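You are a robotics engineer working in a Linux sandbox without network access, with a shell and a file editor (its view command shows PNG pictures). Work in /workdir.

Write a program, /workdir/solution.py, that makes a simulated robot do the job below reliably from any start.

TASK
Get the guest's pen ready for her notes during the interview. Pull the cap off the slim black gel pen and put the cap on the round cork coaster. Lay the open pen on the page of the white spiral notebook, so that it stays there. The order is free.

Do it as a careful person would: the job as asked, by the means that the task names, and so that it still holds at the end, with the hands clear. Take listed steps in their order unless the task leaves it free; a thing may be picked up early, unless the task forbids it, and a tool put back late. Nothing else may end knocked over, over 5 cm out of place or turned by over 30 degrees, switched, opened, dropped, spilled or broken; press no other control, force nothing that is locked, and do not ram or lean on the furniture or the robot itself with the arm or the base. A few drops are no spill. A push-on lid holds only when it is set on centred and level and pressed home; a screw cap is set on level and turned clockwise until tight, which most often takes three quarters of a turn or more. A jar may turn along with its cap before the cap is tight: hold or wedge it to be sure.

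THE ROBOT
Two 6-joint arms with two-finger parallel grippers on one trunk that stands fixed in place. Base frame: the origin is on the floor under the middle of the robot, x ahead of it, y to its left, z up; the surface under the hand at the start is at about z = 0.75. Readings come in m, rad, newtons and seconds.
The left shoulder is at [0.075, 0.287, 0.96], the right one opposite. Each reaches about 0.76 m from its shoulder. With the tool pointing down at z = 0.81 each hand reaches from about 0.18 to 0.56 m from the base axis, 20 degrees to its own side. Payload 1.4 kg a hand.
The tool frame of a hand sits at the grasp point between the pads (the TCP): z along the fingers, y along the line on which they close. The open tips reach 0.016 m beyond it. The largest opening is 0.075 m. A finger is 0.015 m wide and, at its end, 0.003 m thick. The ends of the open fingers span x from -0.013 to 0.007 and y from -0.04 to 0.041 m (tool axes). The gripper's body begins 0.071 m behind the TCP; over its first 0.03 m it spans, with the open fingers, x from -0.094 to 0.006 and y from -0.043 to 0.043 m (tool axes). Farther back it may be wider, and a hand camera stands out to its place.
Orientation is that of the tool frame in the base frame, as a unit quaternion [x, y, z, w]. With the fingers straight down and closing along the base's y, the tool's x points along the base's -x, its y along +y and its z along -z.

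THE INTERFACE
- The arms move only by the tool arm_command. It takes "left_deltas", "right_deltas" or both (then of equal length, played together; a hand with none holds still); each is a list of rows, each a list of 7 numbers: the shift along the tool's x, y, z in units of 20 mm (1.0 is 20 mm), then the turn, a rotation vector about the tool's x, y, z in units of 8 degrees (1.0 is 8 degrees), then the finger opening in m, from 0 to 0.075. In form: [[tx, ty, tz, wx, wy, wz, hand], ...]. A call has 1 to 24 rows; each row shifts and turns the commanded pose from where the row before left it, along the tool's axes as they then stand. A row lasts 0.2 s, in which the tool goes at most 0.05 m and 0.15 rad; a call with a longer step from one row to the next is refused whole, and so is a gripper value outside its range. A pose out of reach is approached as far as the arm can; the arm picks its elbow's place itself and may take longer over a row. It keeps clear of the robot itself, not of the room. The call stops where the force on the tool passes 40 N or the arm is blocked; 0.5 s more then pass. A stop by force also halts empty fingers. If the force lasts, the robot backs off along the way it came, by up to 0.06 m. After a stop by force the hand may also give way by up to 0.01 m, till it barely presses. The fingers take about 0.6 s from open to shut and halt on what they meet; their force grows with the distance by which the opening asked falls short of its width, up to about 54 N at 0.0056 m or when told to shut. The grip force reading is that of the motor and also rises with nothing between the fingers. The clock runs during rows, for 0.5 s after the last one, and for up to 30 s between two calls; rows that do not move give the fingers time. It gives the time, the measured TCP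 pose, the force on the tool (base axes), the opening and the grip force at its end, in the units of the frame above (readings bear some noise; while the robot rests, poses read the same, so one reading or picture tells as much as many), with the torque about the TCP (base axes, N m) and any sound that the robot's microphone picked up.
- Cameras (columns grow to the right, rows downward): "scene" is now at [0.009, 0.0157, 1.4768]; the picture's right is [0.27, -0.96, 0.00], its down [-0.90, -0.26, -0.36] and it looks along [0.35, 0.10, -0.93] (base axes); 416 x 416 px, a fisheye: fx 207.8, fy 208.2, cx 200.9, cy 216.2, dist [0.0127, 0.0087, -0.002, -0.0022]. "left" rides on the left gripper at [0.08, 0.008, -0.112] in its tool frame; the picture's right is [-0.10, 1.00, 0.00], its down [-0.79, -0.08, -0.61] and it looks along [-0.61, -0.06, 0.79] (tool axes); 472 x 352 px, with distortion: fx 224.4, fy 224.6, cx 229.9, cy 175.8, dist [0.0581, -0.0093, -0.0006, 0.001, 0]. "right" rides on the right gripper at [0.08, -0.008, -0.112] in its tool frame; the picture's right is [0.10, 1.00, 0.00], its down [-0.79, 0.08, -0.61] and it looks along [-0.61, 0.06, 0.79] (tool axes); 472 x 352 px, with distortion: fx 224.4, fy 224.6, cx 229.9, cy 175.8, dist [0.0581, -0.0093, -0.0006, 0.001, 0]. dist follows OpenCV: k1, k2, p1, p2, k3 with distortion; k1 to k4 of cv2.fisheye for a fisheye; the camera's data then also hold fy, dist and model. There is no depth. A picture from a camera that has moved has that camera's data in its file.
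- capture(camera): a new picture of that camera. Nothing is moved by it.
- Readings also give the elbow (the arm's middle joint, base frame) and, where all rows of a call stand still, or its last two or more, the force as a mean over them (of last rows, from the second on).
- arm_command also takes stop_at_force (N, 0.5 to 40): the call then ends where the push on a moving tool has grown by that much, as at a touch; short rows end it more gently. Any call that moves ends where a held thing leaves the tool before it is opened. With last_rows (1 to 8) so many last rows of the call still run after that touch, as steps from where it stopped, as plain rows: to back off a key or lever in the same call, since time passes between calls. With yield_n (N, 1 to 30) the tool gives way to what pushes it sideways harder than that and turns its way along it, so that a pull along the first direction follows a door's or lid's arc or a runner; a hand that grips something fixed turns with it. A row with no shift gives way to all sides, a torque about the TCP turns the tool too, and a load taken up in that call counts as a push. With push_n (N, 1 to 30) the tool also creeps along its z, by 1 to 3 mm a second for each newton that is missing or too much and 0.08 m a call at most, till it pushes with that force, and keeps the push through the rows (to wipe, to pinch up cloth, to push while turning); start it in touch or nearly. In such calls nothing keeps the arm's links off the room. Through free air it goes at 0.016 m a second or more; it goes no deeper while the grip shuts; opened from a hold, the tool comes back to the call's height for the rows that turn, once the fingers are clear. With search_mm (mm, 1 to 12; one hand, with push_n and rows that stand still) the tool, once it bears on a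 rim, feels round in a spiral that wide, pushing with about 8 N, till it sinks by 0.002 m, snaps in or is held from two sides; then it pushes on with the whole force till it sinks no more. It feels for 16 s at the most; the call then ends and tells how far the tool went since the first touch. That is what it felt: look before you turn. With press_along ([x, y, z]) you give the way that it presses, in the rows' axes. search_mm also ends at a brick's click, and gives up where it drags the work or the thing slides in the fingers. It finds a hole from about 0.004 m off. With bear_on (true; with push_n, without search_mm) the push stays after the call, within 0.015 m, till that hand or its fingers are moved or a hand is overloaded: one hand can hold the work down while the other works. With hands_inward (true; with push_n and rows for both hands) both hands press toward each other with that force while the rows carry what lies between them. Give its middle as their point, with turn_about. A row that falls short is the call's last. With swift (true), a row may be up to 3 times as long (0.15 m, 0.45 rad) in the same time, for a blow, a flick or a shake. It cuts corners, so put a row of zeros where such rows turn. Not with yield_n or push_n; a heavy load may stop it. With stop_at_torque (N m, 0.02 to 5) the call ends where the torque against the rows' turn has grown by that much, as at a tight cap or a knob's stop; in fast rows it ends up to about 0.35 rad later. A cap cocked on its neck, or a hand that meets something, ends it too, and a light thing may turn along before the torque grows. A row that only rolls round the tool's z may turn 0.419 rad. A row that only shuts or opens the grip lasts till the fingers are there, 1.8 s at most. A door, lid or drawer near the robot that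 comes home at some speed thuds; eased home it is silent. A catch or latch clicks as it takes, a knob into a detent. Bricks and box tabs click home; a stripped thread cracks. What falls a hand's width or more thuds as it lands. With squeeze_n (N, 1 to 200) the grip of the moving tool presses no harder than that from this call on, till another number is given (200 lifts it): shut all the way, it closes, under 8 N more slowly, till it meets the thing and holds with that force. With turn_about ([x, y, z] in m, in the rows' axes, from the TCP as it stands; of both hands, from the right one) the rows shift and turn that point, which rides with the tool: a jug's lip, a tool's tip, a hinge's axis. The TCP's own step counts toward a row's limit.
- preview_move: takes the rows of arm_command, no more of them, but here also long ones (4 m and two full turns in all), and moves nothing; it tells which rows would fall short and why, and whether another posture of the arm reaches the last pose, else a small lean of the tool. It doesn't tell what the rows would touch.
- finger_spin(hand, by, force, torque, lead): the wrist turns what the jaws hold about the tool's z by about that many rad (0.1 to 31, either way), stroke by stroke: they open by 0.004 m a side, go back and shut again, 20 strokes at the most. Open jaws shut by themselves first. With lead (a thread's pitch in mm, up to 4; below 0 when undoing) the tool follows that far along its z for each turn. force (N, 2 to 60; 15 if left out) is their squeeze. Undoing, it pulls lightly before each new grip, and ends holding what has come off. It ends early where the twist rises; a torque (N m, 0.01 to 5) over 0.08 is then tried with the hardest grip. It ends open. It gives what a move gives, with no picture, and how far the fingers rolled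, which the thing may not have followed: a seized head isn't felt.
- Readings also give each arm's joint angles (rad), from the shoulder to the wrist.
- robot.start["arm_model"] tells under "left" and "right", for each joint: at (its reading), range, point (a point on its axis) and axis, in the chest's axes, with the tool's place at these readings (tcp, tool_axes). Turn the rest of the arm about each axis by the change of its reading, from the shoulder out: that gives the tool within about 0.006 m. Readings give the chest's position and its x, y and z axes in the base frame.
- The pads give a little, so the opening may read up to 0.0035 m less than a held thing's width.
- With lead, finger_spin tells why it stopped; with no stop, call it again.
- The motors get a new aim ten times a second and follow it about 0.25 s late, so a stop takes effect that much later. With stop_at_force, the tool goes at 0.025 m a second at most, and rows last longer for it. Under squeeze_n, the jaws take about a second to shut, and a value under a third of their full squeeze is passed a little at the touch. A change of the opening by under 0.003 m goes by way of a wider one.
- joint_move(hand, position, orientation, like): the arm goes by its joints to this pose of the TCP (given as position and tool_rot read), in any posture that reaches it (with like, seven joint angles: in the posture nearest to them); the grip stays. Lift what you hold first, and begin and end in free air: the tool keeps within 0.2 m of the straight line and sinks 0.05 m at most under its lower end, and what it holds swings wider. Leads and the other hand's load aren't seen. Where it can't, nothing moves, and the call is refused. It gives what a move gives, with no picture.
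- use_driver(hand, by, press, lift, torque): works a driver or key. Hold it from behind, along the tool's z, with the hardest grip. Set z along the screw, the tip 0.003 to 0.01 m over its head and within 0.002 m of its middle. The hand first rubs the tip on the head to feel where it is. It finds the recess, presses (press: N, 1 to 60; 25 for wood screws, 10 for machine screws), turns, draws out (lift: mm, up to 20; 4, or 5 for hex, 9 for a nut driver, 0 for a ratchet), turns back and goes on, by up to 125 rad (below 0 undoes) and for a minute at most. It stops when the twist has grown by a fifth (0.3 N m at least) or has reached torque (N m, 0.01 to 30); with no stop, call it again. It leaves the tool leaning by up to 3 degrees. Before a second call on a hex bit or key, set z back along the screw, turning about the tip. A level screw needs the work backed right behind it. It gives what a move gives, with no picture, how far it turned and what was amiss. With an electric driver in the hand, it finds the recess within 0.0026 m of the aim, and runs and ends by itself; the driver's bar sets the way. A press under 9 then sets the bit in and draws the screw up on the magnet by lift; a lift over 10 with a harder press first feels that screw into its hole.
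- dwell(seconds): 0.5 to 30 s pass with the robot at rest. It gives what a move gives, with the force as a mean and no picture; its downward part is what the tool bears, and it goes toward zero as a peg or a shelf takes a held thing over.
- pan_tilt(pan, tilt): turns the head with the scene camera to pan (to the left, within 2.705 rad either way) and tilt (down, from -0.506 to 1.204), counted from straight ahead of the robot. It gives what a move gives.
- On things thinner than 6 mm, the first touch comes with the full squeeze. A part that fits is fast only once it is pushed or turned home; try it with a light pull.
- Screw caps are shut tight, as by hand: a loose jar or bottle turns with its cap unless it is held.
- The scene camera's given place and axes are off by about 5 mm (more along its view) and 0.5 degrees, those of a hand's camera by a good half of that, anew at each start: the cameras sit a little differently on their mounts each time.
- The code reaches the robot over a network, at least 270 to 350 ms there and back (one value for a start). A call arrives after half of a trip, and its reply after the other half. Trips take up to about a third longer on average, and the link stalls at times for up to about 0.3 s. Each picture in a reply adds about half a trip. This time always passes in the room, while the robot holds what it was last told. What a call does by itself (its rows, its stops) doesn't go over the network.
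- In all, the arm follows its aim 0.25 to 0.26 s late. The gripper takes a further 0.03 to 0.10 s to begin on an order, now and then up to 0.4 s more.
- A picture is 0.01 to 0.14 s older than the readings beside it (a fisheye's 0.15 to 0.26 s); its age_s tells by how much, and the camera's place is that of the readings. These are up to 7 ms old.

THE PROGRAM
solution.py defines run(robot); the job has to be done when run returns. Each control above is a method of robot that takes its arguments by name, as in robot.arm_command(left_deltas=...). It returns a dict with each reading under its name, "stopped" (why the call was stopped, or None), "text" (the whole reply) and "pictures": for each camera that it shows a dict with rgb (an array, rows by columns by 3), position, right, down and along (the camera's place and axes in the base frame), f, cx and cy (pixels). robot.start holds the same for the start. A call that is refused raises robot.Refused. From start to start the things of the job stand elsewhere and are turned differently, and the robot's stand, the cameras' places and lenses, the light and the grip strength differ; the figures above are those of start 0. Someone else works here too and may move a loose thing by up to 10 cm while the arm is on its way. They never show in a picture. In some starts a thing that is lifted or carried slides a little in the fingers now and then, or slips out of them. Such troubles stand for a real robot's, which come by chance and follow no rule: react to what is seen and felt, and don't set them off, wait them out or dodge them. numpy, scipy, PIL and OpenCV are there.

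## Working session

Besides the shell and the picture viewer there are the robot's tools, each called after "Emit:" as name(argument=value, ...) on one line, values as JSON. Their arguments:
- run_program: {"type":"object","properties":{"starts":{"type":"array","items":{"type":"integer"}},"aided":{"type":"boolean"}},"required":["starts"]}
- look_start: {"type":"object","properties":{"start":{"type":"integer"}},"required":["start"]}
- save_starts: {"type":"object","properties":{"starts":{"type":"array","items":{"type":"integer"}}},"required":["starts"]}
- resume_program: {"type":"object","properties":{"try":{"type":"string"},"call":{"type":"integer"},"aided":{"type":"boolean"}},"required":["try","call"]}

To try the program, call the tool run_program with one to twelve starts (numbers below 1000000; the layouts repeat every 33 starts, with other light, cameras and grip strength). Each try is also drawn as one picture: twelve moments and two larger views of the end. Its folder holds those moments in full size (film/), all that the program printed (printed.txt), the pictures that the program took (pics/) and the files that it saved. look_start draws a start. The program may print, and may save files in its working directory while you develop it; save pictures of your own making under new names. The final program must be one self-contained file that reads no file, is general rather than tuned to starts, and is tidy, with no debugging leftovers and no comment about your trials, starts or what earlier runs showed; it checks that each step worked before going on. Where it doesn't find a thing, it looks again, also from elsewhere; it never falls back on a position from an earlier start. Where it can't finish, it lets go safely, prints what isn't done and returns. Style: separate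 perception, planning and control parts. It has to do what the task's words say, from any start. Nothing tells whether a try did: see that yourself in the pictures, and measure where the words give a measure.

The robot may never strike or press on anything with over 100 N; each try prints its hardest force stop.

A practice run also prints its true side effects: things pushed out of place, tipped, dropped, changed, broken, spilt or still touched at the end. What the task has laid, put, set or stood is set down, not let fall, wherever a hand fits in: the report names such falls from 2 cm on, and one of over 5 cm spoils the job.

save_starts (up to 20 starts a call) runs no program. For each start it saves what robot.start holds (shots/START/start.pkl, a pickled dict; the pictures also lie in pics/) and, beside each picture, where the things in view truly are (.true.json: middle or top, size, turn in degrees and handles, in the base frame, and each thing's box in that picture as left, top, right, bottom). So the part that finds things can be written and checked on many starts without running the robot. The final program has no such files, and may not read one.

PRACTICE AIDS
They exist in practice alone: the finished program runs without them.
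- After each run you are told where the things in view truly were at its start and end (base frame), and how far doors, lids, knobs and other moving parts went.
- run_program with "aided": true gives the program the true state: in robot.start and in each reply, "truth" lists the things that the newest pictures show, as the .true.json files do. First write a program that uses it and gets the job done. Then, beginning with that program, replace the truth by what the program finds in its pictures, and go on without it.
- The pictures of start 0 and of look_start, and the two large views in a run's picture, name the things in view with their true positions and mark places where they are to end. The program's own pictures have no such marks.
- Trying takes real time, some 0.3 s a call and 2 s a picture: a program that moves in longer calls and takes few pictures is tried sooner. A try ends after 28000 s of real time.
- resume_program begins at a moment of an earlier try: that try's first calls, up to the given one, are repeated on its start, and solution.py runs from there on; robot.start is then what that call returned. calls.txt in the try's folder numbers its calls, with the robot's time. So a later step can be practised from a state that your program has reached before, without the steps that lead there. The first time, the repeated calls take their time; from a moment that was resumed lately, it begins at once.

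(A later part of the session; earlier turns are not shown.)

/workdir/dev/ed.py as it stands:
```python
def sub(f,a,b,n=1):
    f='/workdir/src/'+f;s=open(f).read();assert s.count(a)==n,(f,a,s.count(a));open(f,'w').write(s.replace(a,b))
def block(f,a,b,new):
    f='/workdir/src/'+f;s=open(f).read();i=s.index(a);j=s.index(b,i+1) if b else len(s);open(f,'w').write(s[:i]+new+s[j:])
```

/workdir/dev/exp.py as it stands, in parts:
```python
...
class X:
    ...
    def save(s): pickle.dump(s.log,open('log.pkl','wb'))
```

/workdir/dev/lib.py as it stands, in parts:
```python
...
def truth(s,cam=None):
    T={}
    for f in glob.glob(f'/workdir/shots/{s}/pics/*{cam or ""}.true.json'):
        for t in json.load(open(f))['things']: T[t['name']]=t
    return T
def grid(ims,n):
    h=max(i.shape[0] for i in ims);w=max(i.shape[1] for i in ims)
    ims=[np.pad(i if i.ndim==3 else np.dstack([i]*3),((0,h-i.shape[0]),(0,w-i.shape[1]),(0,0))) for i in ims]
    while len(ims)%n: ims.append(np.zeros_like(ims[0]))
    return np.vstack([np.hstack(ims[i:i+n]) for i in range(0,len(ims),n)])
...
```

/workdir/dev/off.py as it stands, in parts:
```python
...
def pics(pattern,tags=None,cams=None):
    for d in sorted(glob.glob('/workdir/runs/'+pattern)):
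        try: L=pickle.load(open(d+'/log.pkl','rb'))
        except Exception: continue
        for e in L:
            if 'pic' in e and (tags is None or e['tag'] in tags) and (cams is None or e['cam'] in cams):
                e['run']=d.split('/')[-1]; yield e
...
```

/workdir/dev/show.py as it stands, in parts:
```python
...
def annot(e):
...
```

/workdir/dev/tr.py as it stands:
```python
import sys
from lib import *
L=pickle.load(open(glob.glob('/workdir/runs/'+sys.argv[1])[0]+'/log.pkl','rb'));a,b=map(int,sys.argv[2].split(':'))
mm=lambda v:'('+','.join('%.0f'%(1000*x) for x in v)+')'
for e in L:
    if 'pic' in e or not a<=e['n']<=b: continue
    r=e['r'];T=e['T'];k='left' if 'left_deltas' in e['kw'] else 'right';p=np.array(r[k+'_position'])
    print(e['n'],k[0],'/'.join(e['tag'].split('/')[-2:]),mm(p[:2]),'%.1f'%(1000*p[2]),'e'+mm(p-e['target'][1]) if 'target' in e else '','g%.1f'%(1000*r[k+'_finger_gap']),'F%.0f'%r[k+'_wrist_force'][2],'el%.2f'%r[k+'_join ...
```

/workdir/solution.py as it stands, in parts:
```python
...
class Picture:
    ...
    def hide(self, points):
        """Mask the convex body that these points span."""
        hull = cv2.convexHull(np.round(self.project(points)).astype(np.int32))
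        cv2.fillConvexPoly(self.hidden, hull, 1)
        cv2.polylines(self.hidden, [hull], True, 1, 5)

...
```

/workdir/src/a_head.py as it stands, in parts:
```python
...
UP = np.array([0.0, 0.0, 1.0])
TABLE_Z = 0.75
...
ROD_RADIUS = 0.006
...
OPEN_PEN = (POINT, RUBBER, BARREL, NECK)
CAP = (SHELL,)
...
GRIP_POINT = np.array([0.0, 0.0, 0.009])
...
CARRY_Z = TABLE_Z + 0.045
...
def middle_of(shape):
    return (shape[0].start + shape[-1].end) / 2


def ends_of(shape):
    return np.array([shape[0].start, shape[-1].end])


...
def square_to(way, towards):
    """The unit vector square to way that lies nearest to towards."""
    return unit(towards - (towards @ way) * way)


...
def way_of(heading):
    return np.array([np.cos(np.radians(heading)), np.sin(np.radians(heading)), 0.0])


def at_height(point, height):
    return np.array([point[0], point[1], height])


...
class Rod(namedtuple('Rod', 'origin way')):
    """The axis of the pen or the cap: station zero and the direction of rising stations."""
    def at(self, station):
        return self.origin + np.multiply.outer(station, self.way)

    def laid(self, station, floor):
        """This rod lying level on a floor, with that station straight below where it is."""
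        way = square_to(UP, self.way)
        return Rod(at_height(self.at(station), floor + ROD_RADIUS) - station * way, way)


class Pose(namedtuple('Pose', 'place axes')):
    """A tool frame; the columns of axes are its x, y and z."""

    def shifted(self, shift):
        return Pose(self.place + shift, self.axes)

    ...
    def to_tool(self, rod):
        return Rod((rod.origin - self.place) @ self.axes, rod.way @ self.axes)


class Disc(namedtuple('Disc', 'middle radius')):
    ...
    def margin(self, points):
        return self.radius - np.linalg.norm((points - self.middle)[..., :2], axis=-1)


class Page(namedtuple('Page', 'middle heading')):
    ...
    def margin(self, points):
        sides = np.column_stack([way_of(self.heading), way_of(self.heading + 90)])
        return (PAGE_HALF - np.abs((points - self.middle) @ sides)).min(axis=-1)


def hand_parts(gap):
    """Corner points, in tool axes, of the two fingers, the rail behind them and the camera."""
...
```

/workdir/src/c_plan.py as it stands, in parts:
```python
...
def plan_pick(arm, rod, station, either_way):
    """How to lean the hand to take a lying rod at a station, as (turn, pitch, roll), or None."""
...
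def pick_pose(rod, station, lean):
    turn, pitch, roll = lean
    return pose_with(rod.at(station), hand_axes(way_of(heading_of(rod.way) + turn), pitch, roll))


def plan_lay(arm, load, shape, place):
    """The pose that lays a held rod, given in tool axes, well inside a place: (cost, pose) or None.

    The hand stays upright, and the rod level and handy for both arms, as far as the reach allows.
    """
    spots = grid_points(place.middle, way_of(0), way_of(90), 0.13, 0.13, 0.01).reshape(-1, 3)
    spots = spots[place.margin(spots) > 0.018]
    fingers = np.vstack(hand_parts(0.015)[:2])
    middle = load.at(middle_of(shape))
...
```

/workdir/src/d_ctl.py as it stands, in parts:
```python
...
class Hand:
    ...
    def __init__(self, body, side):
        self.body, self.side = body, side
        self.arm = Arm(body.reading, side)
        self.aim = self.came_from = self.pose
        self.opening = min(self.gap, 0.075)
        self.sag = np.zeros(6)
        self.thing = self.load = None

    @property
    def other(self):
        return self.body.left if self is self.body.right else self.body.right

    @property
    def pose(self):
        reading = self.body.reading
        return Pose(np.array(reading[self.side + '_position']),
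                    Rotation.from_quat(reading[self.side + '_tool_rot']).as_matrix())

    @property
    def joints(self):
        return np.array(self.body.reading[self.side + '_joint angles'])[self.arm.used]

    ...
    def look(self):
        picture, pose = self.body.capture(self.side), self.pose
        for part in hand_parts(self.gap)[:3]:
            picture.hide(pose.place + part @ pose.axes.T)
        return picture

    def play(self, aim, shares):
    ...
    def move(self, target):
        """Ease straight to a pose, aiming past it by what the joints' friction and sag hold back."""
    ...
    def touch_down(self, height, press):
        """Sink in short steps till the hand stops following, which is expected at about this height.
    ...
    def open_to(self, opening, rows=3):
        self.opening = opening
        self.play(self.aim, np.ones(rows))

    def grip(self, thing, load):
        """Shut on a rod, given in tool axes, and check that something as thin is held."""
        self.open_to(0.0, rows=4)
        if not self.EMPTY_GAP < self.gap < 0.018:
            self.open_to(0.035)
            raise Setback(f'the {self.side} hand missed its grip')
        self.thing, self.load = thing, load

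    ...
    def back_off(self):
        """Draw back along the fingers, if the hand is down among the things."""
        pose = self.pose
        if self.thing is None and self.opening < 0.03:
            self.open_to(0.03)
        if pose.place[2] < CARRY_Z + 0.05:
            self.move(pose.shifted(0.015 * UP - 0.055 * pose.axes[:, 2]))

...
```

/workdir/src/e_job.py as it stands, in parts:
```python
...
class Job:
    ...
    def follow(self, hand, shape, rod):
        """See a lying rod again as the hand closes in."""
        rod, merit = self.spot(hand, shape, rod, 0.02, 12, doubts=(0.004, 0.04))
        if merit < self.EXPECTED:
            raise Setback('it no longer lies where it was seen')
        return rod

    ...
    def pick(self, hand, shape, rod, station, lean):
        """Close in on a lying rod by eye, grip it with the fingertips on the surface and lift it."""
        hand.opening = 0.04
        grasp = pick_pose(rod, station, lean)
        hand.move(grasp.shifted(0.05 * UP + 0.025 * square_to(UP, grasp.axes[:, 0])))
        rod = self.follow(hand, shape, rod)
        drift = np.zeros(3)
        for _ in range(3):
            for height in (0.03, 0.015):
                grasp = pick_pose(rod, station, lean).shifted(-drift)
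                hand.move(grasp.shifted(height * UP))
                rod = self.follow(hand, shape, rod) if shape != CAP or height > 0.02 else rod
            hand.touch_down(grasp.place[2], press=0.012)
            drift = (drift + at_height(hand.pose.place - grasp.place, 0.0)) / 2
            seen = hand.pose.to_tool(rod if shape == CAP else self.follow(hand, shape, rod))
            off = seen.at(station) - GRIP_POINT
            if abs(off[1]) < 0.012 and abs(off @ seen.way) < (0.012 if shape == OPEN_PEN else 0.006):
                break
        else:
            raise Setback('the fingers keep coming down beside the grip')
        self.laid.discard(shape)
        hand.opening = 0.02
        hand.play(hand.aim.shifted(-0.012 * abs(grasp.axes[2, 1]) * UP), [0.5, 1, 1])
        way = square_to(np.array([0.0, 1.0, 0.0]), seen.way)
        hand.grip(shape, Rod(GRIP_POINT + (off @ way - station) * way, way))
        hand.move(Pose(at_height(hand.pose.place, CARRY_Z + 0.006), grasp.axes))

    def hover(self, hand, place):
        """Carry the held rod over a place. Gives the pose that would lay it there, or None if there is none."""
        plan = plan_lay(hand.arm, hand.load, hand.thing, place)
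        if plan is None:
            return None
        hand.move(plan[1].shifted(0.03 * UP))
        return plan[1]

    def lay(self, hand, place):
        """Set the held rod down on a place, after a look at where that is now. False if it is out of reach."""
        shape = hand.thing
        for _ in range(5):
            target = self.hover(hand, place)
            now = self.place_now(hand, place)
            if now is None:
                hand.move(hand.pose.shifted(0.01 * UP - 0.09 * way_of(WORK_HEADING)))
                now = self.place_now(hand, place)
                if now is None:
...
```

View /workdir/m.png

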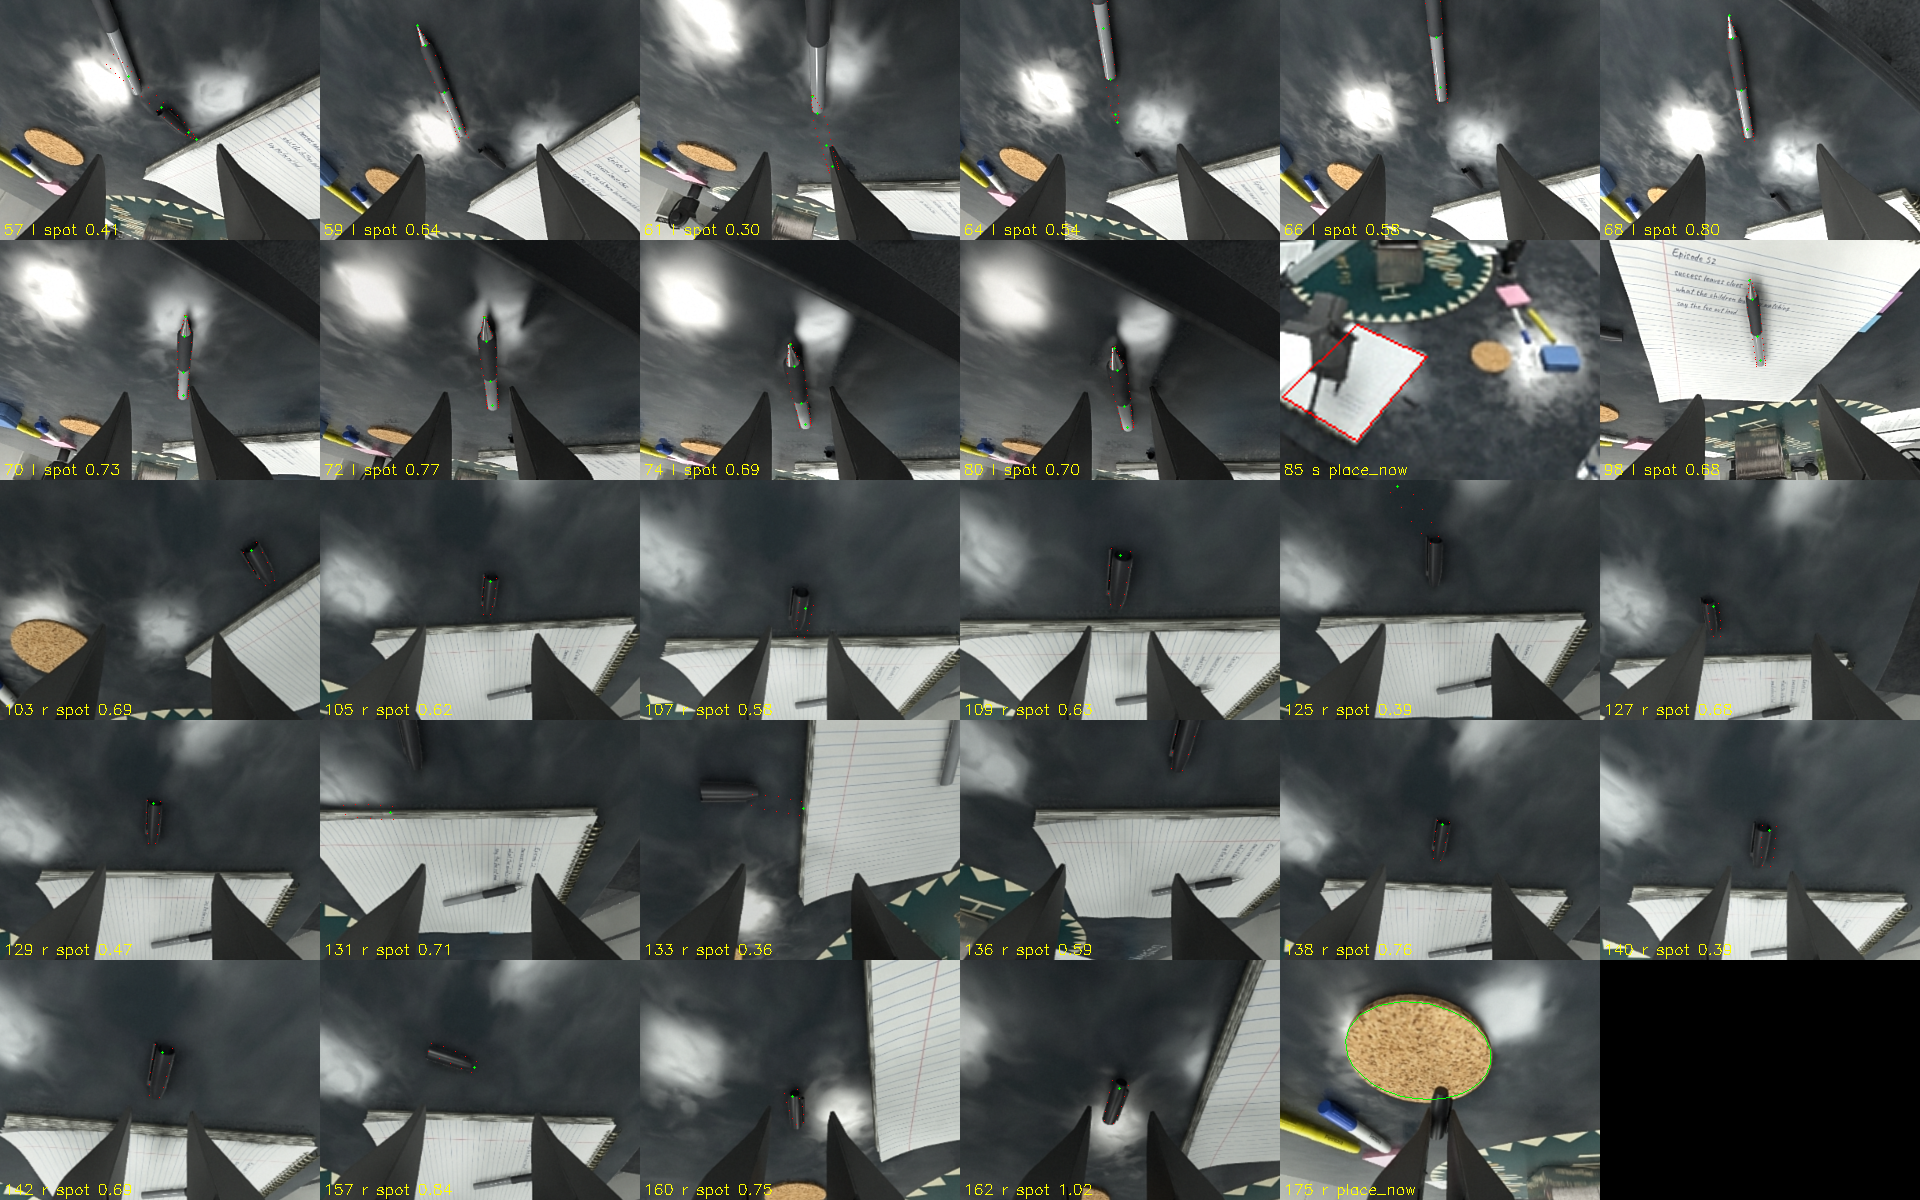

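```bash
cd /workdir && python dev/tr.py 014_start35 45:175 "pen cap,spiral notebook" | awk '{k=$NF; if(k!=l) {print p; print $0; print ""}; l=k; p=$0}' | cut -c1-140; grep -n "" runs/014_start35/calls.txt | sed -n '66,100p' | cut -c1-100; python - <<'E'
import sys;sys.path.insert(0,'/workdir/dev')
from lib import *
T=truth(35);print(T['spiral notebook']);print(T['pen cap']);print(T['gel pen'])
E
```

```text
45 r go_high/move (289,-493) 1028.8 e(-1,-0,-1) g30.0 F-3 el1.40 cap(597,-161,755) ook(651,-23,761) 

85 r pick/touch_down (590,-154) 776.4  g39.7 F6 el0.99 cap(597,-161,755) ook(651,-23,761) 
86 r fetch/pick (596,-152) 777.3  g19.5 F4 el0.99 cap(597,-161,755) ook(651,-24,761) 

98 r pick/touch_down (594,-142) 776.6  g39.9 F4 el1.00 cap(597,-161,755) ook(651,-24,761) 
99 r pick/touch_down (596,-141) 776.3  g39.9 F4 el0.99 cap(597,-161,755) ook(651,-23,761) 

100 r pick/touch_down (596,-141) 776.4  g39.9 F4 el0.99 cap(597,-161,755) ook(651,-23,761) 
101 r fetch/pick (598,-141) 777.5  g19.9 F4 el1.00 cap(601,-158,756) ook(651,-24,761) 

102 r grip/open_to (601,-139) 778.8  g0.0 F2 el0.99 cap(605,-154,757) ook(651,-24,761) 
103 r grip/open_to (600,-138) 778.1  g35.1 F3 el0.99 cap(601,-158,756) ook(652,-23,761) 

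126 r pick/touch_down (591,-137) 776.5  g39.9 F4 el1.01 cap(597,-160,755) ook(652,-23,761) 
127 r fetch/pick (596,-134) 777.1  g19.9 F4 el1.01 cap(597,-160,755) ook(651,-24,761) 

127 r fetch/pick (596,-134) 777.1  g19.9 F4 el1.01 cap(597,-160,755) ook(651,-24,761) 
128 r grip/open_to (597,-133) 778.5  g0.0 F3 el1.01 cap(597,-160,755) ook(654,-22,761) 

166 r fetch/pick (576,-125) 776.9  g19.7 F4 el1.08 cap(597,-160,755) ook(654,-22,761) 
167 r grip/open_to (576,-125) 774.1  g0.0 F2 el1.08 cap(597,-160,755) ook(653,-22,761) 

167 r grip/open_to (576,-125) 774.1  g0.0 F2 el1.08 cap(597,-160,755) ook(653,-22,761) 
168 r grip/open_to (572,-127) 771.2  g35.1 F2 el1.08 cap(597,-160,755) ook(658,-16,761) 

66:66 156.1 s arm_command
67:67 160.6 s arm_command
68:68 164.8 s arm_command
69:69 165.2 s capture
70:70 169.9 s arm_command
71:71 170.3 s capture
72:72 174.7 s arm_command
73:73 175.1 s capture
74:74 179.9 s arm_command
75:75 180.3 s capture
76:76 183.3 s arm_command
77:77 183.7 s capture
78:78 186.8 s arm_command
79:79 188.1 s arm_command
80:80 189.3 s arm_command
81:81 190.6 s arm_command
82:82 191.9 s arm_command
83:83 193.1 s arm_command
84:84 194.4 s arm_command
85:85 195.6 s arm_command
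86:86 197.3 s arm_command
87:87 199.2 s arm_command
88:88 201.0 s arm_command
89:89 204.1 s arm_command
90:90 207.0 s arm_command
91:91 207.3 s capture
92:92 211.3 s arm_command
93:93 211.7 s capture
94:94 214.1 s arm_command
95:95 214.5 s capture
96:96 217.7 s arm_command
97:97 219.0 s arm_command
98:98 220.2 s arm_command
99:99 221.6 s arm_command
100:100 222.8 s arm_command
{'name': 'spiral notebook', 'centre': [0.651, -0.023, 0.761], 'size': [0.236, 0.296, 0.023], 'yaw': 45.0, 'tilt': 0, 'foot_top_z': [0.75, 0.773], 'box': [178, 193, 302, 284]}
{'name': 'pen cap', 'centre': [0.582, -0.226, 0.756], 'size': [0.014, 0.012, 0.028], 'yaw': -120.0, 'tilt': 90, 'foot_top_z': [0.748, 0.764]}
{'name': 'gel pen', 'centre': [0.52, -0.189, 0.755], 'size': [0.012, 0.012, 0.116], 'yaw': -120.0, 'tilt': 90, 'foot_top_z': [0.748, 0.763]}
```

```bash
cd /workdir/dev && python - <<'E'
from ed import *
sub('a_head.py',"""        return Rod(at_height(self.at(station), floor + ROD_RADIUS) - station * way, way)
""","""        return Rod(at_height(self.at(station), floor + ROD_RADIUS) - station * way, way)

    def seen_on(self, floor, station, eye):
        \"\"\"This rod moved along the line of sight to that station till it lies on a floor.\"\"\"
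        ray = self.at(station) - eye
        return Rod(self.origin + ray * ((floor + ROD_RADIUS - eye[2]) / ray[2] - 1), self.way)
""")
sub('d_ctl.py',"""        self.thing = self.load = None

    @property
    def other""","""        self.thing = self.load = self.last_eye = None

    @property
    def other""")
sub('d_ctl.py',"""    @property
    def lost_load""","""    @property
    def tip_height(self):
        return self.pose.place[2] + (np.vstack(hand_parts(self.gap)[:2]) @ self.pose.axes[2]).min()

    @property
    def lost_load""")
sub('d_ctl.py',"""            picture.hide(pose.place + part @ pose.axes.T)
""","""            picture.hide(pose.place + part @ pose.axes.T)
        self.last_eye = picture.place
""")
sub('e_job.py',"""            seen = hand.pose.to_tool(rod if shape == CAP else self.follow(hand, shape, rod))
""","""            # The cap is hard to see between the fingers, but the felt height sharpens its last sighting.
            if shape == CAP:
                rod = rod.seen_on(hand.tip_height, station, hand.last_eye)
            seen = hand.pose.to_tool(rod if shape == CAP else self.follow(hand, shape, rod))
""")
sub('e_job.py',"""        hand.grip(shape, Rod(GRIP_POINT + (off @ way - station) * way, way))
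        hand.move(Pose(at_height(hand.pose.place, CARRY_Z + 0.006), grasp.axes))
""","""        try:
            hand.grip(shape, Rod(GRIP_POINT + (off @ way - station) * way, way))
        except Setback:
            self.free_from_edge(hand, shape, rod)
            raise
        hand.move(Pose(at_height(hand.pose.place, CARRY_Z + 0.006), grasp.axes))

    def free_from_edge(self, hand, shape, rod):
        \"\"\"If a rod has rolled against the notebook, ease that 2 cm away by parting the fingers beside it.\"\"\"
        line = plan_nudge(self.places[OPEN_PEN], shape, rod)
        lean = line and plan_pick(hand.arm, line, 0, either_way=True)
        if lean:
            target = pick_pose(line, 0, lean)
            hand.back_off()
            hand.opening = 0.0
            hand.move(target.shifted(0.03 * UP))
            hand.touch_down(target.place[2], press=0.0)
            for opening in (0.025, 0.05, 0.075):
                hand.open_to(opening)
""")
sub('c_plan.py',"""def plan_lay(arm""","""def plan_nudge(page, shape, rod):
    \"\"\"A line along the notebook's edge from a free spot past the rod's end, or None if the rod is far from it.\"\"\"
    rod = rod.laid(middle_of(shape), TABLE_Z)
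    middle = rod.at(middle_of(shape))
    if not -0.04 < page.margin(middle) < 0.015:
        return None
    outward = min((way_of(page.heading + turn) for turn in (0, 90, 180, 270)),
                  key=lambda way: page.margin(middle + 0.01 * way))
    along = square_to(outward, rod.way)
    spots = rod.at(ends_of(shape)) + np.outer((-0.025, 0.025), along) + 0.016 * outward
    return Rod(max(spots, key=page.margin), along)


def plan_lay(arm""")
E
sh build.sh; echo '{"35":"A","32":"AB","2":"A","3":"A","4":"A","5":"A","6":"B","7":"B","8":"B"}' > plan.json; cp faults.py ../solution.py
```

```text
(no output)
```

Emit:
run_program(starts=[35,32,2,3,4,6,7], aided=true)

```text
start 35: the program ran to its end; ended at 338 s after 166 calls; force stops 0; side effects: none; picture: runs/016_start35/film.png
truly, at the start (base frame, m): gel pen middle [0.52, -0.189, 0.755], turned -120.0 degrees; coaster middle [0.659, -0.335, 0.753], turned 16.0 degrees; spiral notebook middle [0.651, -0.023, 0.761], turned 45.0 degrees; lid middle [0.29, -0.48, 0.96], turned 20.0 degrees; water bottle middle [0.29, -0.48, 0.856], turned 20.0 degrees; pen cap middle [0.582, -0.226, 0.756], turned -120.0 degrees; tall glass middle [0.36, -0.58, 0.825], turned 0.0 degrees
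truly, at the end (base frame, m): gel pen middle [0.651, 0.003, 0.768], turned -118.0 degrees; coaster middle [0.659, -0.334, 0.753], turned 16.0 degrees; spiral notebook middle [0.674, 0.0, 0.761], turned 47.0 degrees; lid middle [0.29, -0.48, 0.96], turned 20.0 degrees; water bottle middle [0.29, -0.48, 0.856], turned 20.0 degrees; tall glass middle [0.36, -0.58, 0.825], turned 0.0 degrees; mug middle [0.37, -0.74, 0.797], turned -160.0 degrees; dial middle [0.52, -0.67, 0.798], turned to 0.0 degrees (shut 0.0, open 355.0); kitchen timer middle [0.52, -0.67, 0.767], turned 10.0 degrees; sponge middle [0.6, -0.54, 0.766]
truly, parts that move: dial turns from 0 (shut) to 355 (open) degrees: 0 at the start, 0 to 0 on the way, 0 at the end; guest boom forearm turns from 0 (shut) to 45 (open) degrees: -0 at the start, -0 to -0 on the way, -0 at the end; guest boom arm turns from 0 (shut) to 45 (open) degrees: -0 at the start, -0 to -0 on the way, -0 at the end; guest shock mount turns from 0 (shut) to 20 (open) degrees: -0 at the start, -0 to -0 on the way, -0 at the end; guest microphone clamp slides from -2 (shut) to 3 (open) mm: -0 at the start, -0 to -0 on the way, -0 at the end; guest pop screen turns from 0 (shut) to 150 (open) degrees: -0 at the start, -0 to -0 on the way, -0 at the end; guest boom swivel turns from 0 (shut) to 40 (open) degrees: -0 at the start, -0 to -0 on the way, -0 at the end
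faults ['A']
Setback: the right hand lost its hold.
Setback: it no longer lies where it was seen.
Setback: the right hand missed its grip.
Done.
calls 166 t 337 cpu 25

start 32: the program ran to its end; ended at 447 s after 183 calls; force stops 0; side effects: none; picture: runs/016_start32/film.png
truly, at the start (base frame, m): gel pen middle [0.52, -0.189, 0.755], turned -120.0 degrees; coaster middle [0.649, -0.373, 0.753], turned -177.0 degrees; spiral notebook middle [0.651, -0.023, 0.761], turned 45.0 degrees; lid middle [0.29, -0.48, 0.96], turned 20.0 degrees; water bottle middle [0.29, -0.48, 0.856], turned 20.0 degrees; pen cap middle [0.582, -0.226, 0.756], turned -120.0 degrees
truly, at the end (base frame, m): gel pen middle [0.624, 0.006, 0.768], turned 68.0 degrees; coaster middle [0.646, -0.373, 0.753], turned -176.0 degrees; spiral notebook middle [0.654, -0.015, 0.761], turned 45.0 degrees; lid middle [0.29, -0.48, 0.96], turned 20.0 degrees; water bottle middle [0.29, -0.48, 0.856], turned 20.0 degrees; tall glass middle [0.36, -0.58, 0.825], turned 0.0 degrees; mug middle [0.37, -0.74, 0.797], turned -160.0 degrees; dial middle [0.52, -0.67, 0.798], turned to 0.0 degrees (shut 0.0, open 355.0); kitchen timer middle [0.52, -0.67, 0.767], turned 10.0 degrees; sponge middle [0.6, -0.54, 0.766]
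truly, parts that move: dial turns from 0 (shut) to 355 (open) degrees: 0 at the start, 0 to 0 on the way, 0 at the end; guest boom forearm turns from 0 (shut) to 45 (open) degrees: -0 at the start, -0 to -0 on the way, -0 at the end; guest boom arm turns from 0 (shut) to 45 (open) degrees: -0 at the start, -0 to -0 on the way, -0 at the end; guest shock mount turns from 0 (shut) to 20 (open) degrees: -0 at the start, -0 to -0 on the way, -0 at the end; guest microphone clamp slides from -2 (shut) to 3 (open) mm: -0 at the start, -0 to -0 on the way, -0 at the end; guest pop screen turns from 0 (shut) to 150 (open) degrees: -0 at the start, -0 to -0 on the way, -0 at the end; guest boom swivel turns from 0 (shut) to 40 (open) degrees: -0 at the start, -0 to -0 on the way, -0 at the end
faults ['A', 'B']
Setback: the right hand lost its hold.
Setback: the right hand lost its hold.
Setback: the right hand lost its hold.
Setback: the left hand lost its hold.
Setback: the right hand does not see what it is to take.
Setback: it no longer lies where it was seen.
Done.
calls 183 t 446 cpu 60

start 2: the program ran to its end; ended at 324 s after 154 calls; force stops 0; side effects: none; picture: runs/016_start2/film.png
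truly, at the start (base frame, m): gel pen middle [0.52, -0.189, 0.755], turned -120.0 degrees; coaster middle [0.659, -0.335, 0.753], turned 16.0 degrees; spiral notebook middle [0.651, -0.023, 0.761], turned 45.0 degrees; lid middle [0.29, -0.48, 0.96], turned 20.0 degrees; water bottle middle [0.29, -0.48, 0.856], turned 20.0 degrees; pen cap middle [0.582, -0.226, 0.756], turned -120.0 degrees; tall glass middle [0.36, -0.58, 0.825], turned 0.0 degrees
truly, at the end (base frame, m): gel pen middle [0.633, -0.007, 0.768], turned -113.0 degrees; coaster middle [0.662, -0.332, 0.753], turned 16.0 degrees; spiral notebook middle [0.667, 0.001, 0.761], turned 49.0 degrees; lid middle [0.29, -0.48, 0.96], turned 20.0 degrees; water bottle middle [0.29, -0.48, 0.856], turned 20.0 degrees; tall glass middle [0.36, -0.58, 0.825], turned 0.0 degrees; mug middle [0.37, -0.74, 0.797], turned -160.0 degrees; dial middle [0.52, -0.67, 0.798], turned to 0.0 degrees (shut 0.0, open 355.0); kitchen timer middle [0.52, -0.67, 0.767], turned 10.0 degrees; sponge middle [0.6, -0.54, 0.766]
truly, parts that move: dial turns from 0 (shut) to 355 (open) degrees: 0 at the start, 0 to 0 on the way, 0 at the end; guest boom forearm turns from 0 (shut) to 45 (open) degrees: -0 at the start, -0 to -0 on the way, -0 at the end; guest boom arm turns from 0 (shut) to 45 (open) degrees: -0 at the start, -0 to -0 on the way, -0 at the end; guest shock mount turns from 0 (shut) to 20 (open) degrees: -0 at the start, -0 to -0 on the way, -0 at the end; guest microphone clamp slides from -2 (shut) to 3 (open) mm: -0 at the start, -0 to -0 on the way, -0 at the end; guest pop screen turns from 0 (shut) to 150 (open) degrees: -0 at the start, -0 to -0 on the way, -0 at the end; guest boom swivel turns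 from 0 (shut) to 40 (open) degrees: -0 at the start, -0 to -0 on the way, -0 at the end
faults ['A']
Setback: the right hand lost its hold.
Setback: the right hand missed its grip.
Done.
calls 154 t 323 cpu 23

start 3: the program ran to its end; ended at 229 s after 103 calls; force stops 0; side effects: none; picture: runs/016_start3/film.png
truly, at the start (base frame, m): gel pen middle [0.52, -0.139, 0.755], turned -120.0 degrees; coaster middle [0.472, -0.3, 0.753], turned 140.0 degrees; spiral notebook middle [0.651, 0.027, 0.761], turned 45.0 degrees; water bottle middle [0.29, -0.43, 0.856], turned 20.0 degrees; pen cap middle [0.582, -0.176, 0.756], turned -120.0 degrees; sponge middle [0.6, -0.49, 0.766]
truly, at the end (base frame, m): gel pen middle [0.615, 0.026, 0.768], turned -117.0 degrees; coaster middle [0.479, -0.297, 0.753], turned 140.0 degrees; spiral notebook middle [0.651, 0.027, 0.761], turned 45.0 degrees; lid middle [0.29, -0.43, 0.96], turned 20.0 degrees; water bottle middle [0.29, -0.43, 0.856], turned 20.0 degrees; tall glass middle [0.36, -0.53, 0.825], turned 0.0 degrees; mug middle [0.37, -0.69, 0.797], turned -160.0 degrees; dial middle [0.52, -0.62, 0.798], turned to 0.0 degrees (shut 0.0, open 355.0); pen cap middle [0.485, -0.314, 0.763], turned 148.0 degrees; kitchen timer middle [0.52, -0.62, 0.767], turned 10.0 degrees; sponge middle [0.6, -0.49, 0.766]
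truly, parts that move: dial turns from 0 (shut) to 355 (open) degrees: 0 at the start, 0 to 0 on the way, 0 at the end; guest boom forearm turns from 0 (shut) to 45 (open) degrees: -0 at the start, -0 to -0 on the way, -0 at the end; guest boom arm turns from 0 (shut) to 45 (open) degrees: -0 at the start, -0 to -0 on the way, -0 at the end; guest shock mount turns from 0 (shut) to 20 (open) degrees: -0 at the start, -0 to -0 on the way, -0 at the end; guest microphone clamp slides from -2 (shut) to 3 (open) mm: -0 at the start, -0 to -0 on the way, -0 at the end; guest pop screen turns from 0 (shut) to 150 (open) degrees: -0 at the start, -0 to -0 on the way, -0 at the end
faults ['A']
Setback: the right hand lost its hold.
Done.
calls 103 t 229 cpu 22

start 4: the program ran to its end; ended at 241 s after 113 calls; force stops 0; side effects: none; picture: runs/016_start4/film.png
truly, at the start (base frame, m): gel pen middle [0.47, -0.089, 0.755], turned -120.0 degrees; coaster middle [0.501, -0.251, 0.753], turned -107.0 degrees; spiral notebook middle [0.601, 0.077, 0.761], turned 45.0 degrees; lid middle [0.24, -0.38, 0.96], turned 19.0 degrees; water bottle middle [0.24, -0.38, 0.856], turned 19.0 degrees; tall glass middle [0.31, -0.48, 0.825], turned 0.0 degrees; mug middle [0.32, -0.64, 0.797], turned -160.0 degrees; dial middle [0.47, -0.57, 0.798], turned to 0.0 degrees (shut 0.0, open 355.0); kitchen timer middle [0.47, -0.57, 0.767], turned 10.0 degrees; pen cap middle [0.532, -0.126, 0.756], turned -120.0 degrees; sponge middle [0.55, -0.44, 0.766]; guest pop screen middle [0.716, 0.331, 1.06], turned to -0.0 degrees (shut 0.0, open 150.0); highlighter cap middle [0.634, -0.454, 0.759], turned 98.0 degrees; guest microphone middle [0.786, 0.294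, 0.982], turned -28.0 degrees
truly, at the end (base frame, m): gel pen middle [0.608, 0.075, 0.768], turned -118.0 degrees; coaster middle [0.501, -0.256, 0.753], turned -107.0 degrees; spiral notebook middle [0.601, 0.078, 0.761], turned 45.0 degrees; lid middle [0.24, -0.38, 0.96], turned 19.0 degrees; tall glass middle [0.31, -0.48, 0.825], turned 0.0 degrees; water bottle middle [0.24, -0.38, 0.856], turned 19.0 degrees; mug middle [0.32, -0.64, 0.797], turned -160.0 degrees; dial middle [0.47, -0.57, 0.798], turned to 0.0 degrees (shut 0.0, open 355.0); kitchen timer middle [0.47, -0.57, 0.767], turned 10.0 degrees; sponge middle [0.55, -0.44, 0.766]; pen cap middle [0.49, -0.251, 0.763], turned -25.0 degrees; highlighter cap middle [0.634, -0.454, 0.759], turned 98.0 degrees
truly, parts that move: dial turns from 0 (shut) to 355 (open) degrees: 0 at the start, 0 to 0 on the way, 0 at the end; guest pop screen turns from 0 (shut) to 150 (open) degrees: -0 at the start, -0 to -0 on the way, -0 at the end; guest boom forearm turns from 0 (shut) to 45 (open) degrees: -0 at the start, -0 to -0 on the way, -0 at the end; guest boom arm turns from 0 (shut) to 45 (open) degrees: -0 at the start, -0 to -0 on the way, -0 at the end; guest shock mount turns from 0 (shut) to 20 (open) degrees: -0 at the start, -0 to -0 on the way, -0 at the end; guest microphone clamp slides from -2 (shut) to 3 (open) mm: -0 at the start, -0 to -0 on the way, -0 at the end
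faults ['A']
Setback: the right hand lost its hold.
Done.
calls 113 t 241 cpu 20

start 6: the program ran to its end; ended at 271 s after 118 calls; force stops 0; side effects: none; picture: runs/016_start6/film.png
truly, at the start (base frame, m): gel pen middle [0.47, -0.089, 0.755], turned -120.0 degrees; coaster middle [0.4, -0.237, 0.753], turned -156.0 degrees; spiral notebook middle [0.601, 0.077, 0.761], turned 45.0 degrees; pen cap middle [0.532, -0.126, 0.756], turned -120.0 degrees; water bottle middle [0.24, -0.38, 0.856], turned 19.0 degrees; sponge middle [0.55, -0.44, 0.766]; guest pop screen middle [0.716, 0.331, 1.06], turned to -0.0 degrees (shut 0.0, open 150.0); highlighter cap middle [0.634, -0.454, 0.759], turned 98.0 degrees; guest microphone middle [0.786, 0.294, 0.982], turned -28.0 degrees; marker pen middle [0.69, -0.39, 0.758], turned 85.0 degrees
truly, at the end (base frame, m): gel pen middle [0.582, 0.066, 0.768], turned -113.0 degrees; coaster middle [0.402, -0.237, 0.753], turned -156.0 degrees; spiral notebook middle [0.601, 0.077, 0.761], turned 45.0 degrees; lid middle [0.24, -0.38, 0.96], turned 19.0 degrees; tall glass middle [0.31, -0.48, 0.825], turned 0.0 degrees; water bottle middle [0.24, -0.38, 0.856], turned 19.0 degrees; mug middle [0.32, -0.64, 0.797], turned -160.0 degrees; dial middle [0.47, -0.57, 0.798], turned to 0.0 degrees (shut 0.0, open 355.0); kitchen timer middle [0.47, -0.57, 0.767], turned 10.0 degrees; sponge middle [0.55, -0.44, 0.766]; pen cap middle [0.402, -0.241, 0.762], turned -114.0 degrees; highlighter cap middle [0.634, -0.454, 0.759], turned 98.0 degrees
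truly, parts that move: guest pop screen turns from 0 (shut) to 150 (open) degrees: -0 at the start, -0 to -0 on the way, -0 at the end; dial turns from 0 (shut) to 355 (open) degrees: 0 at the start, 0 to 0 on the way, 0 at the end; guest boom forearm turns from 0 (shut) to 45 (open) degrees: -0 at the start, -0 to -0 on the way, -0 at the end; guest boom arm turns from 0 (shut) to 45 (open) degrees: -0 at the start, -0 to -0 on the way, -0 at the end; guest shock mount turns from 0 (shut) to 20 (open) degrees: -0 at the start, -0 to -0 on the way, -0 at the end; guest microphone clamp slides from -2 (shut) to 3 (open) mm: -0 at the start, -0 to -0 on the way, -0 at the end
faults ['B']
Setback: the left hand lost its hold.
Setback: it no longer lies where it was seen.
Done.
calls 118 t 270 cpu 33

start 7: the program ran to its end; ended at 302 s after 124 calls; force stops 0; side effects: none; picture: runs/016_start7/film.png
truly, at the start (base frame, m): gel pen middle [0.52, -0.139, 0.755], turned -120.0 degrees; coaster middle [0.463, -0.327, 0.753], turned -79.0 degrees; spiral notebook middle [0.651, 0.027, 0.761], turned 45.0 degrees; lid middle [0.29, -0.43, 0.96], turned 20.0 degrees; water bottle middle [0.29, -0.43, 0.856], turned 20.0 degrees; tall glass middle [0.36, -0.53, 0.825], turned 0.0 degrees; mug middle [0.37, -0.69, 0.797], turned -160.0 degrees; dial middle [0.52, -0.62, 0.798], turned to 0.0 degrees (shut 0.0, open 355.0); kitchen timer middle [0.52, -0.62, 0.767], turned 10.0 degrees; sponge middle [0.6, -0.49, 0.766]; pen cap middle [0.582, -0.176, 0.756], turned -120.0 degrees
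truly, at the end (base frame, m): gel pen middle [0.619, 0.001, 0.768], turned -120.0 degrees; coaster middle [0.465, -0.327, 0.753], turned -78.0 degrees; spiral notebook middle [0.65, 0.026, 0.761], turned 45.0 degrees; lid middle [0.29, -0.43, 0.96], turned 20.0 degrees; water bottle middle [0.29, -0.43, 0.856], turned 20.0 degrees; tall glass middle [0.36, -0.53, 0.825], turned 0.0 degrees; mug middle [0.37, -0.69, 0.797], turned -160.0 degrees; dial middle [0.52, -0.62, 0.798], turned to 0.0 degrees (shut 0.0, open 355.0); pen cap middle [0.473, -0.337, 0.762], turned -113.0 degrees; kitchen timer middle [0.52, -0.62, 0.767], turned 10.0 degrees; sponge middle [0.6, -0.49, 0.766]
truly, parts that move: dial turns from 0 (shut) to 355 (open) degrees: 0 at the start, 0 to 0 on the way, 0 at the end; guest boom forearm turns from 0 (shut) to 45 (open) degrees: -0 at the start, -0 to -0 on the way, -0 at the end; guest boom arm turns from 0 (shut) to 45 (open) degrees: -0 at the start, -0 to -0 on the way, -0 at the end; guest shock mount turns from 0 (shut) to 20 (open) degrees: -0 at the start, -0 to -0 on the way, -0 at the end; guest microphone clamp slides from -2 (shut) to 3 (open) mm: -0 at the start, -0 to -0 on the way, -0 at the end; guest pop screen turns from 0 (shut) to 150 (open) degrees: -0 at the start, -0 to -0 on the way, -0 at the end
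faults ['B']
Setback: the left hand lost its hold.
Setback: it no longer lies where it was seen.
Done.
calls 124 t 301 cpu 38
```

```bash
cd /workdir && python dev/tr.py 016_start32 10:200 | grep -v touch_down | grep -E "pick|grip|hold_up|uncap|hover|release" | cut -c1-150; cat > dev/show2.py <<'E'
from show import *
ims=[]
for arg in sys.argv[1:]:
    run,a,b=arg.split(':');ims+=[annot(e) for e in pics(run) if int(a)<=e['n']<=int(b)]
save(grid(ims[:30],6),'/workdir/m.png');print(len(ims))
E
python dev/show2.py 016_start6:64:95 016_start7:64:100
```

```text
11 r pick/move (562,-214) 806.3 e(-5,-1,-11) g40.2 F-0 el1.13 pen(520,-189,755) cap(582,-226,756) 
13 r pick/move (589,-226) 800.6 e(2,1,4) g40.2 F1 el0.98 pen(520,-189,755) cap(582,-226,756) 
15 r pick/move (587,-228) 778.6 e(-2,-1,-0) g40.2 F2 el1.00 pen(520,-189,755) cap(582,-226,756) 
24 r fetch_by_cap/pick (588,-227) 770.3  g19.9 F3 el1.00 pen(520,-189,755) cap(582,-226,756) 
25 r grip/open_to (588,-229) 769.8  g12.5 F4 el1.01 pen(521,-188,756) cap(582,-226,757) 
26 r pick/move (591,-227) 804.5  g0.0 F-1 el0.95 pen(514,-201,755) cap(573,-242,755) 
31 r pick/move (554,-224) 806.6 e(-5,-0,-9) g40.2 F1 el1.12 pen(514,-201,755) cap(573,-242,755) 
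33 r pick/move (580,-241) 798.6 e(1,1,3) g40.2 F-0 el0.98 pen(514,-201,755) cap(573,-242,755) 
35 r pick/move (581,-243) 781.1 e(0,0,3) g40.2 F2 el1.01 pen(514,-201,755) cap(573,-242,755) 
44 r fetch_by_cap/pick (582,-243) 769.1  g19.9 F4 el1.02 pen(514,-201,755) cap(573,-242,755) 
45 r grip/open_to (582,-242) 769.2  g12.5 F4 el1.02 pen(515,-199,756) cap(575,-240,756) 
46 r pick/move (583,-241) 802.1 e(1,1,1) g12.5 F-2 el0.93 pen(517,-198,788) cap(575,-239,787) 
47 r hold_up/move (534,-172) 799.3  g0.0 F1 el1.62 pen(474,-114,755) cap(533,-155,755) stopped in row 18 (right hand): the held thing left the tool; t
52 r pick/move (520,-137) 819.3 e(2,1,2) g39.8 F0 el1.15 pen(474,-114,755) cap(533,-155,755) 
54 r pick/move (540,-150) 798.0 e(2,-0,2) g39.8 F0 el1.07 pen(474,-114,755) cap(533,-155,755) 
56 r pick/move (535,-154) 777.9 e(-4,-1,-2) g39.8 F1 el1.11 pen(474,-114,755) cap(533,-155,755) 
65 r fetch_by_cap/pick (540,-154) 768.6  g19.9 F3 el1.11 pen(474,-114,755) cap(534,-155,755) 
66 r grip/open_to (540,-154) 768.6  g12.5 F4 el1.11 pen(475,-112,756) cap(535,-153,756) 
67 r pick/move (539,-154) 798.9 e(-1,-1,-2) g12.1 F-3 el1.04 pen(475,-112,781) cap(533,-154,784) 
68 r hold_up/move (550,-126) 799.3 e(-1,-1,-2) g12.1 F3 el1.46 pen(475,-103,793) cap(546,-118,789) 
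80 l grip/open_to (450,-97) 803.4  g9.7 F1 el1.73 pen(475,-105,792) cap(546,-119,788) 
81 r uncap/move (603,-133) 802.8 e(0,3,5) g12.1 F1 el1.02 pen(479,-104,793) cap(599,-125,793)  heard: pop
87 l hover/move (607,4) 812.2  g0.0 F1 el0.73 pen(466,-108,755) cap(599,-123,768)  heard: thud
111 l pick/move (424,-121) 818.6 e(1,1,2) g39.8 F0 el1.04 pen(508,-148,755) cap(599,-123,768) 
118 l pick/move (465,-171) 815.3 e(-1,-1,1) g39.8 F1 el0.77 pen(508,-148,755) cap(599,-123,768) 
120 l pick/move (488,-155) 793.7 e(-1,0,-1) g39.8 F-0 el0.78 pen(508,-148,755) cap(599,-123,768) 
122 l pick/move (495,-153) 782.1 e(2,-1,3) g39.8 F1 el0.79 pen(508,-148,755) cap(599,-123,768) 
129 l fetch/pick (495,-154) 773.0  g19.9 F2 el0.78 pen(509,-150,755) cap(599,-123,768) 
130 l grip/open_to (496,-154) 774.0  g9.7 F2 el0.77 pen(511,-153,756) cap(599,-123,768) 
131 l pick/move (495,-154) 797.1 e(-1,0,-4) g9.7 F-1 el0.68 pen(509,-153,778) cap(599,-123,768) 
132 l hover/move (607,4) 810.2 e(-1,1,1) g9.7 F1 el0.72 pen(620,-3,793) cap(599,-123,768) 
139 l release/open_to (604,4) 786.8  g14.8 F-1 el0.76 pen(621,-1,768) cap(599,-123,768) 
140 l release/open_to (603,5) 786.8  g29.6 F0 el0.76 pen(621,-1,768) cap(599,-123,768) 
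152 r pick/move (579,-114) 822.7 e(-2,-0,-3) g39.8 F-2 el1.13 pen(621,-1,768) cap(599,-123,768) 
154 r pick/move (607,-120) 807.9 e(0,-0,2) g39.8 F1 el0.96 pen(621,-1,768) cap(599,-123,768) 
156 r pick/move (604,-118) 792.1 e(-1,1,1) g39.8 F2 el1.01 pen(621,-1,768) cap(599,-123,768) 
162 r fetch/pick (603,-120) 783.3  g19.9 F3 el1.02 pen(624,5,768) cap(591,-127,764) 
163 r grip/open_to (603,-121) 783.8  g9.7 F4 el1.02 pen(624,6,768) cap(592,-125,765) 
164 r pick/move (603,-122) 799.4 e(0,-1,-2) g9.7 F-2 el0.99 pen(624,6,768) cap(590,-124,779) 
165 r hover/move (662,-362) 807.3 e(1,0,3) g9.4 F-0 el0.76 pen(624,6,768) cap(649,-361,787) 
167 r hover/move (659,-376) 805.8 e(0,1,2) g9.4 F0 el0.70 pen(624,6,768) cap(647,-374,785) 
173 r release/open_to (659,-378) 793.6  g14.4 F-0 el0.72 pen(624,6,768) cap(653,-361,763) 
174 r release/open_to (659,-378) 793.8  g30.4 F-0 el0.72 pen(624,6,768) cap(653,-361,763) 
25
```

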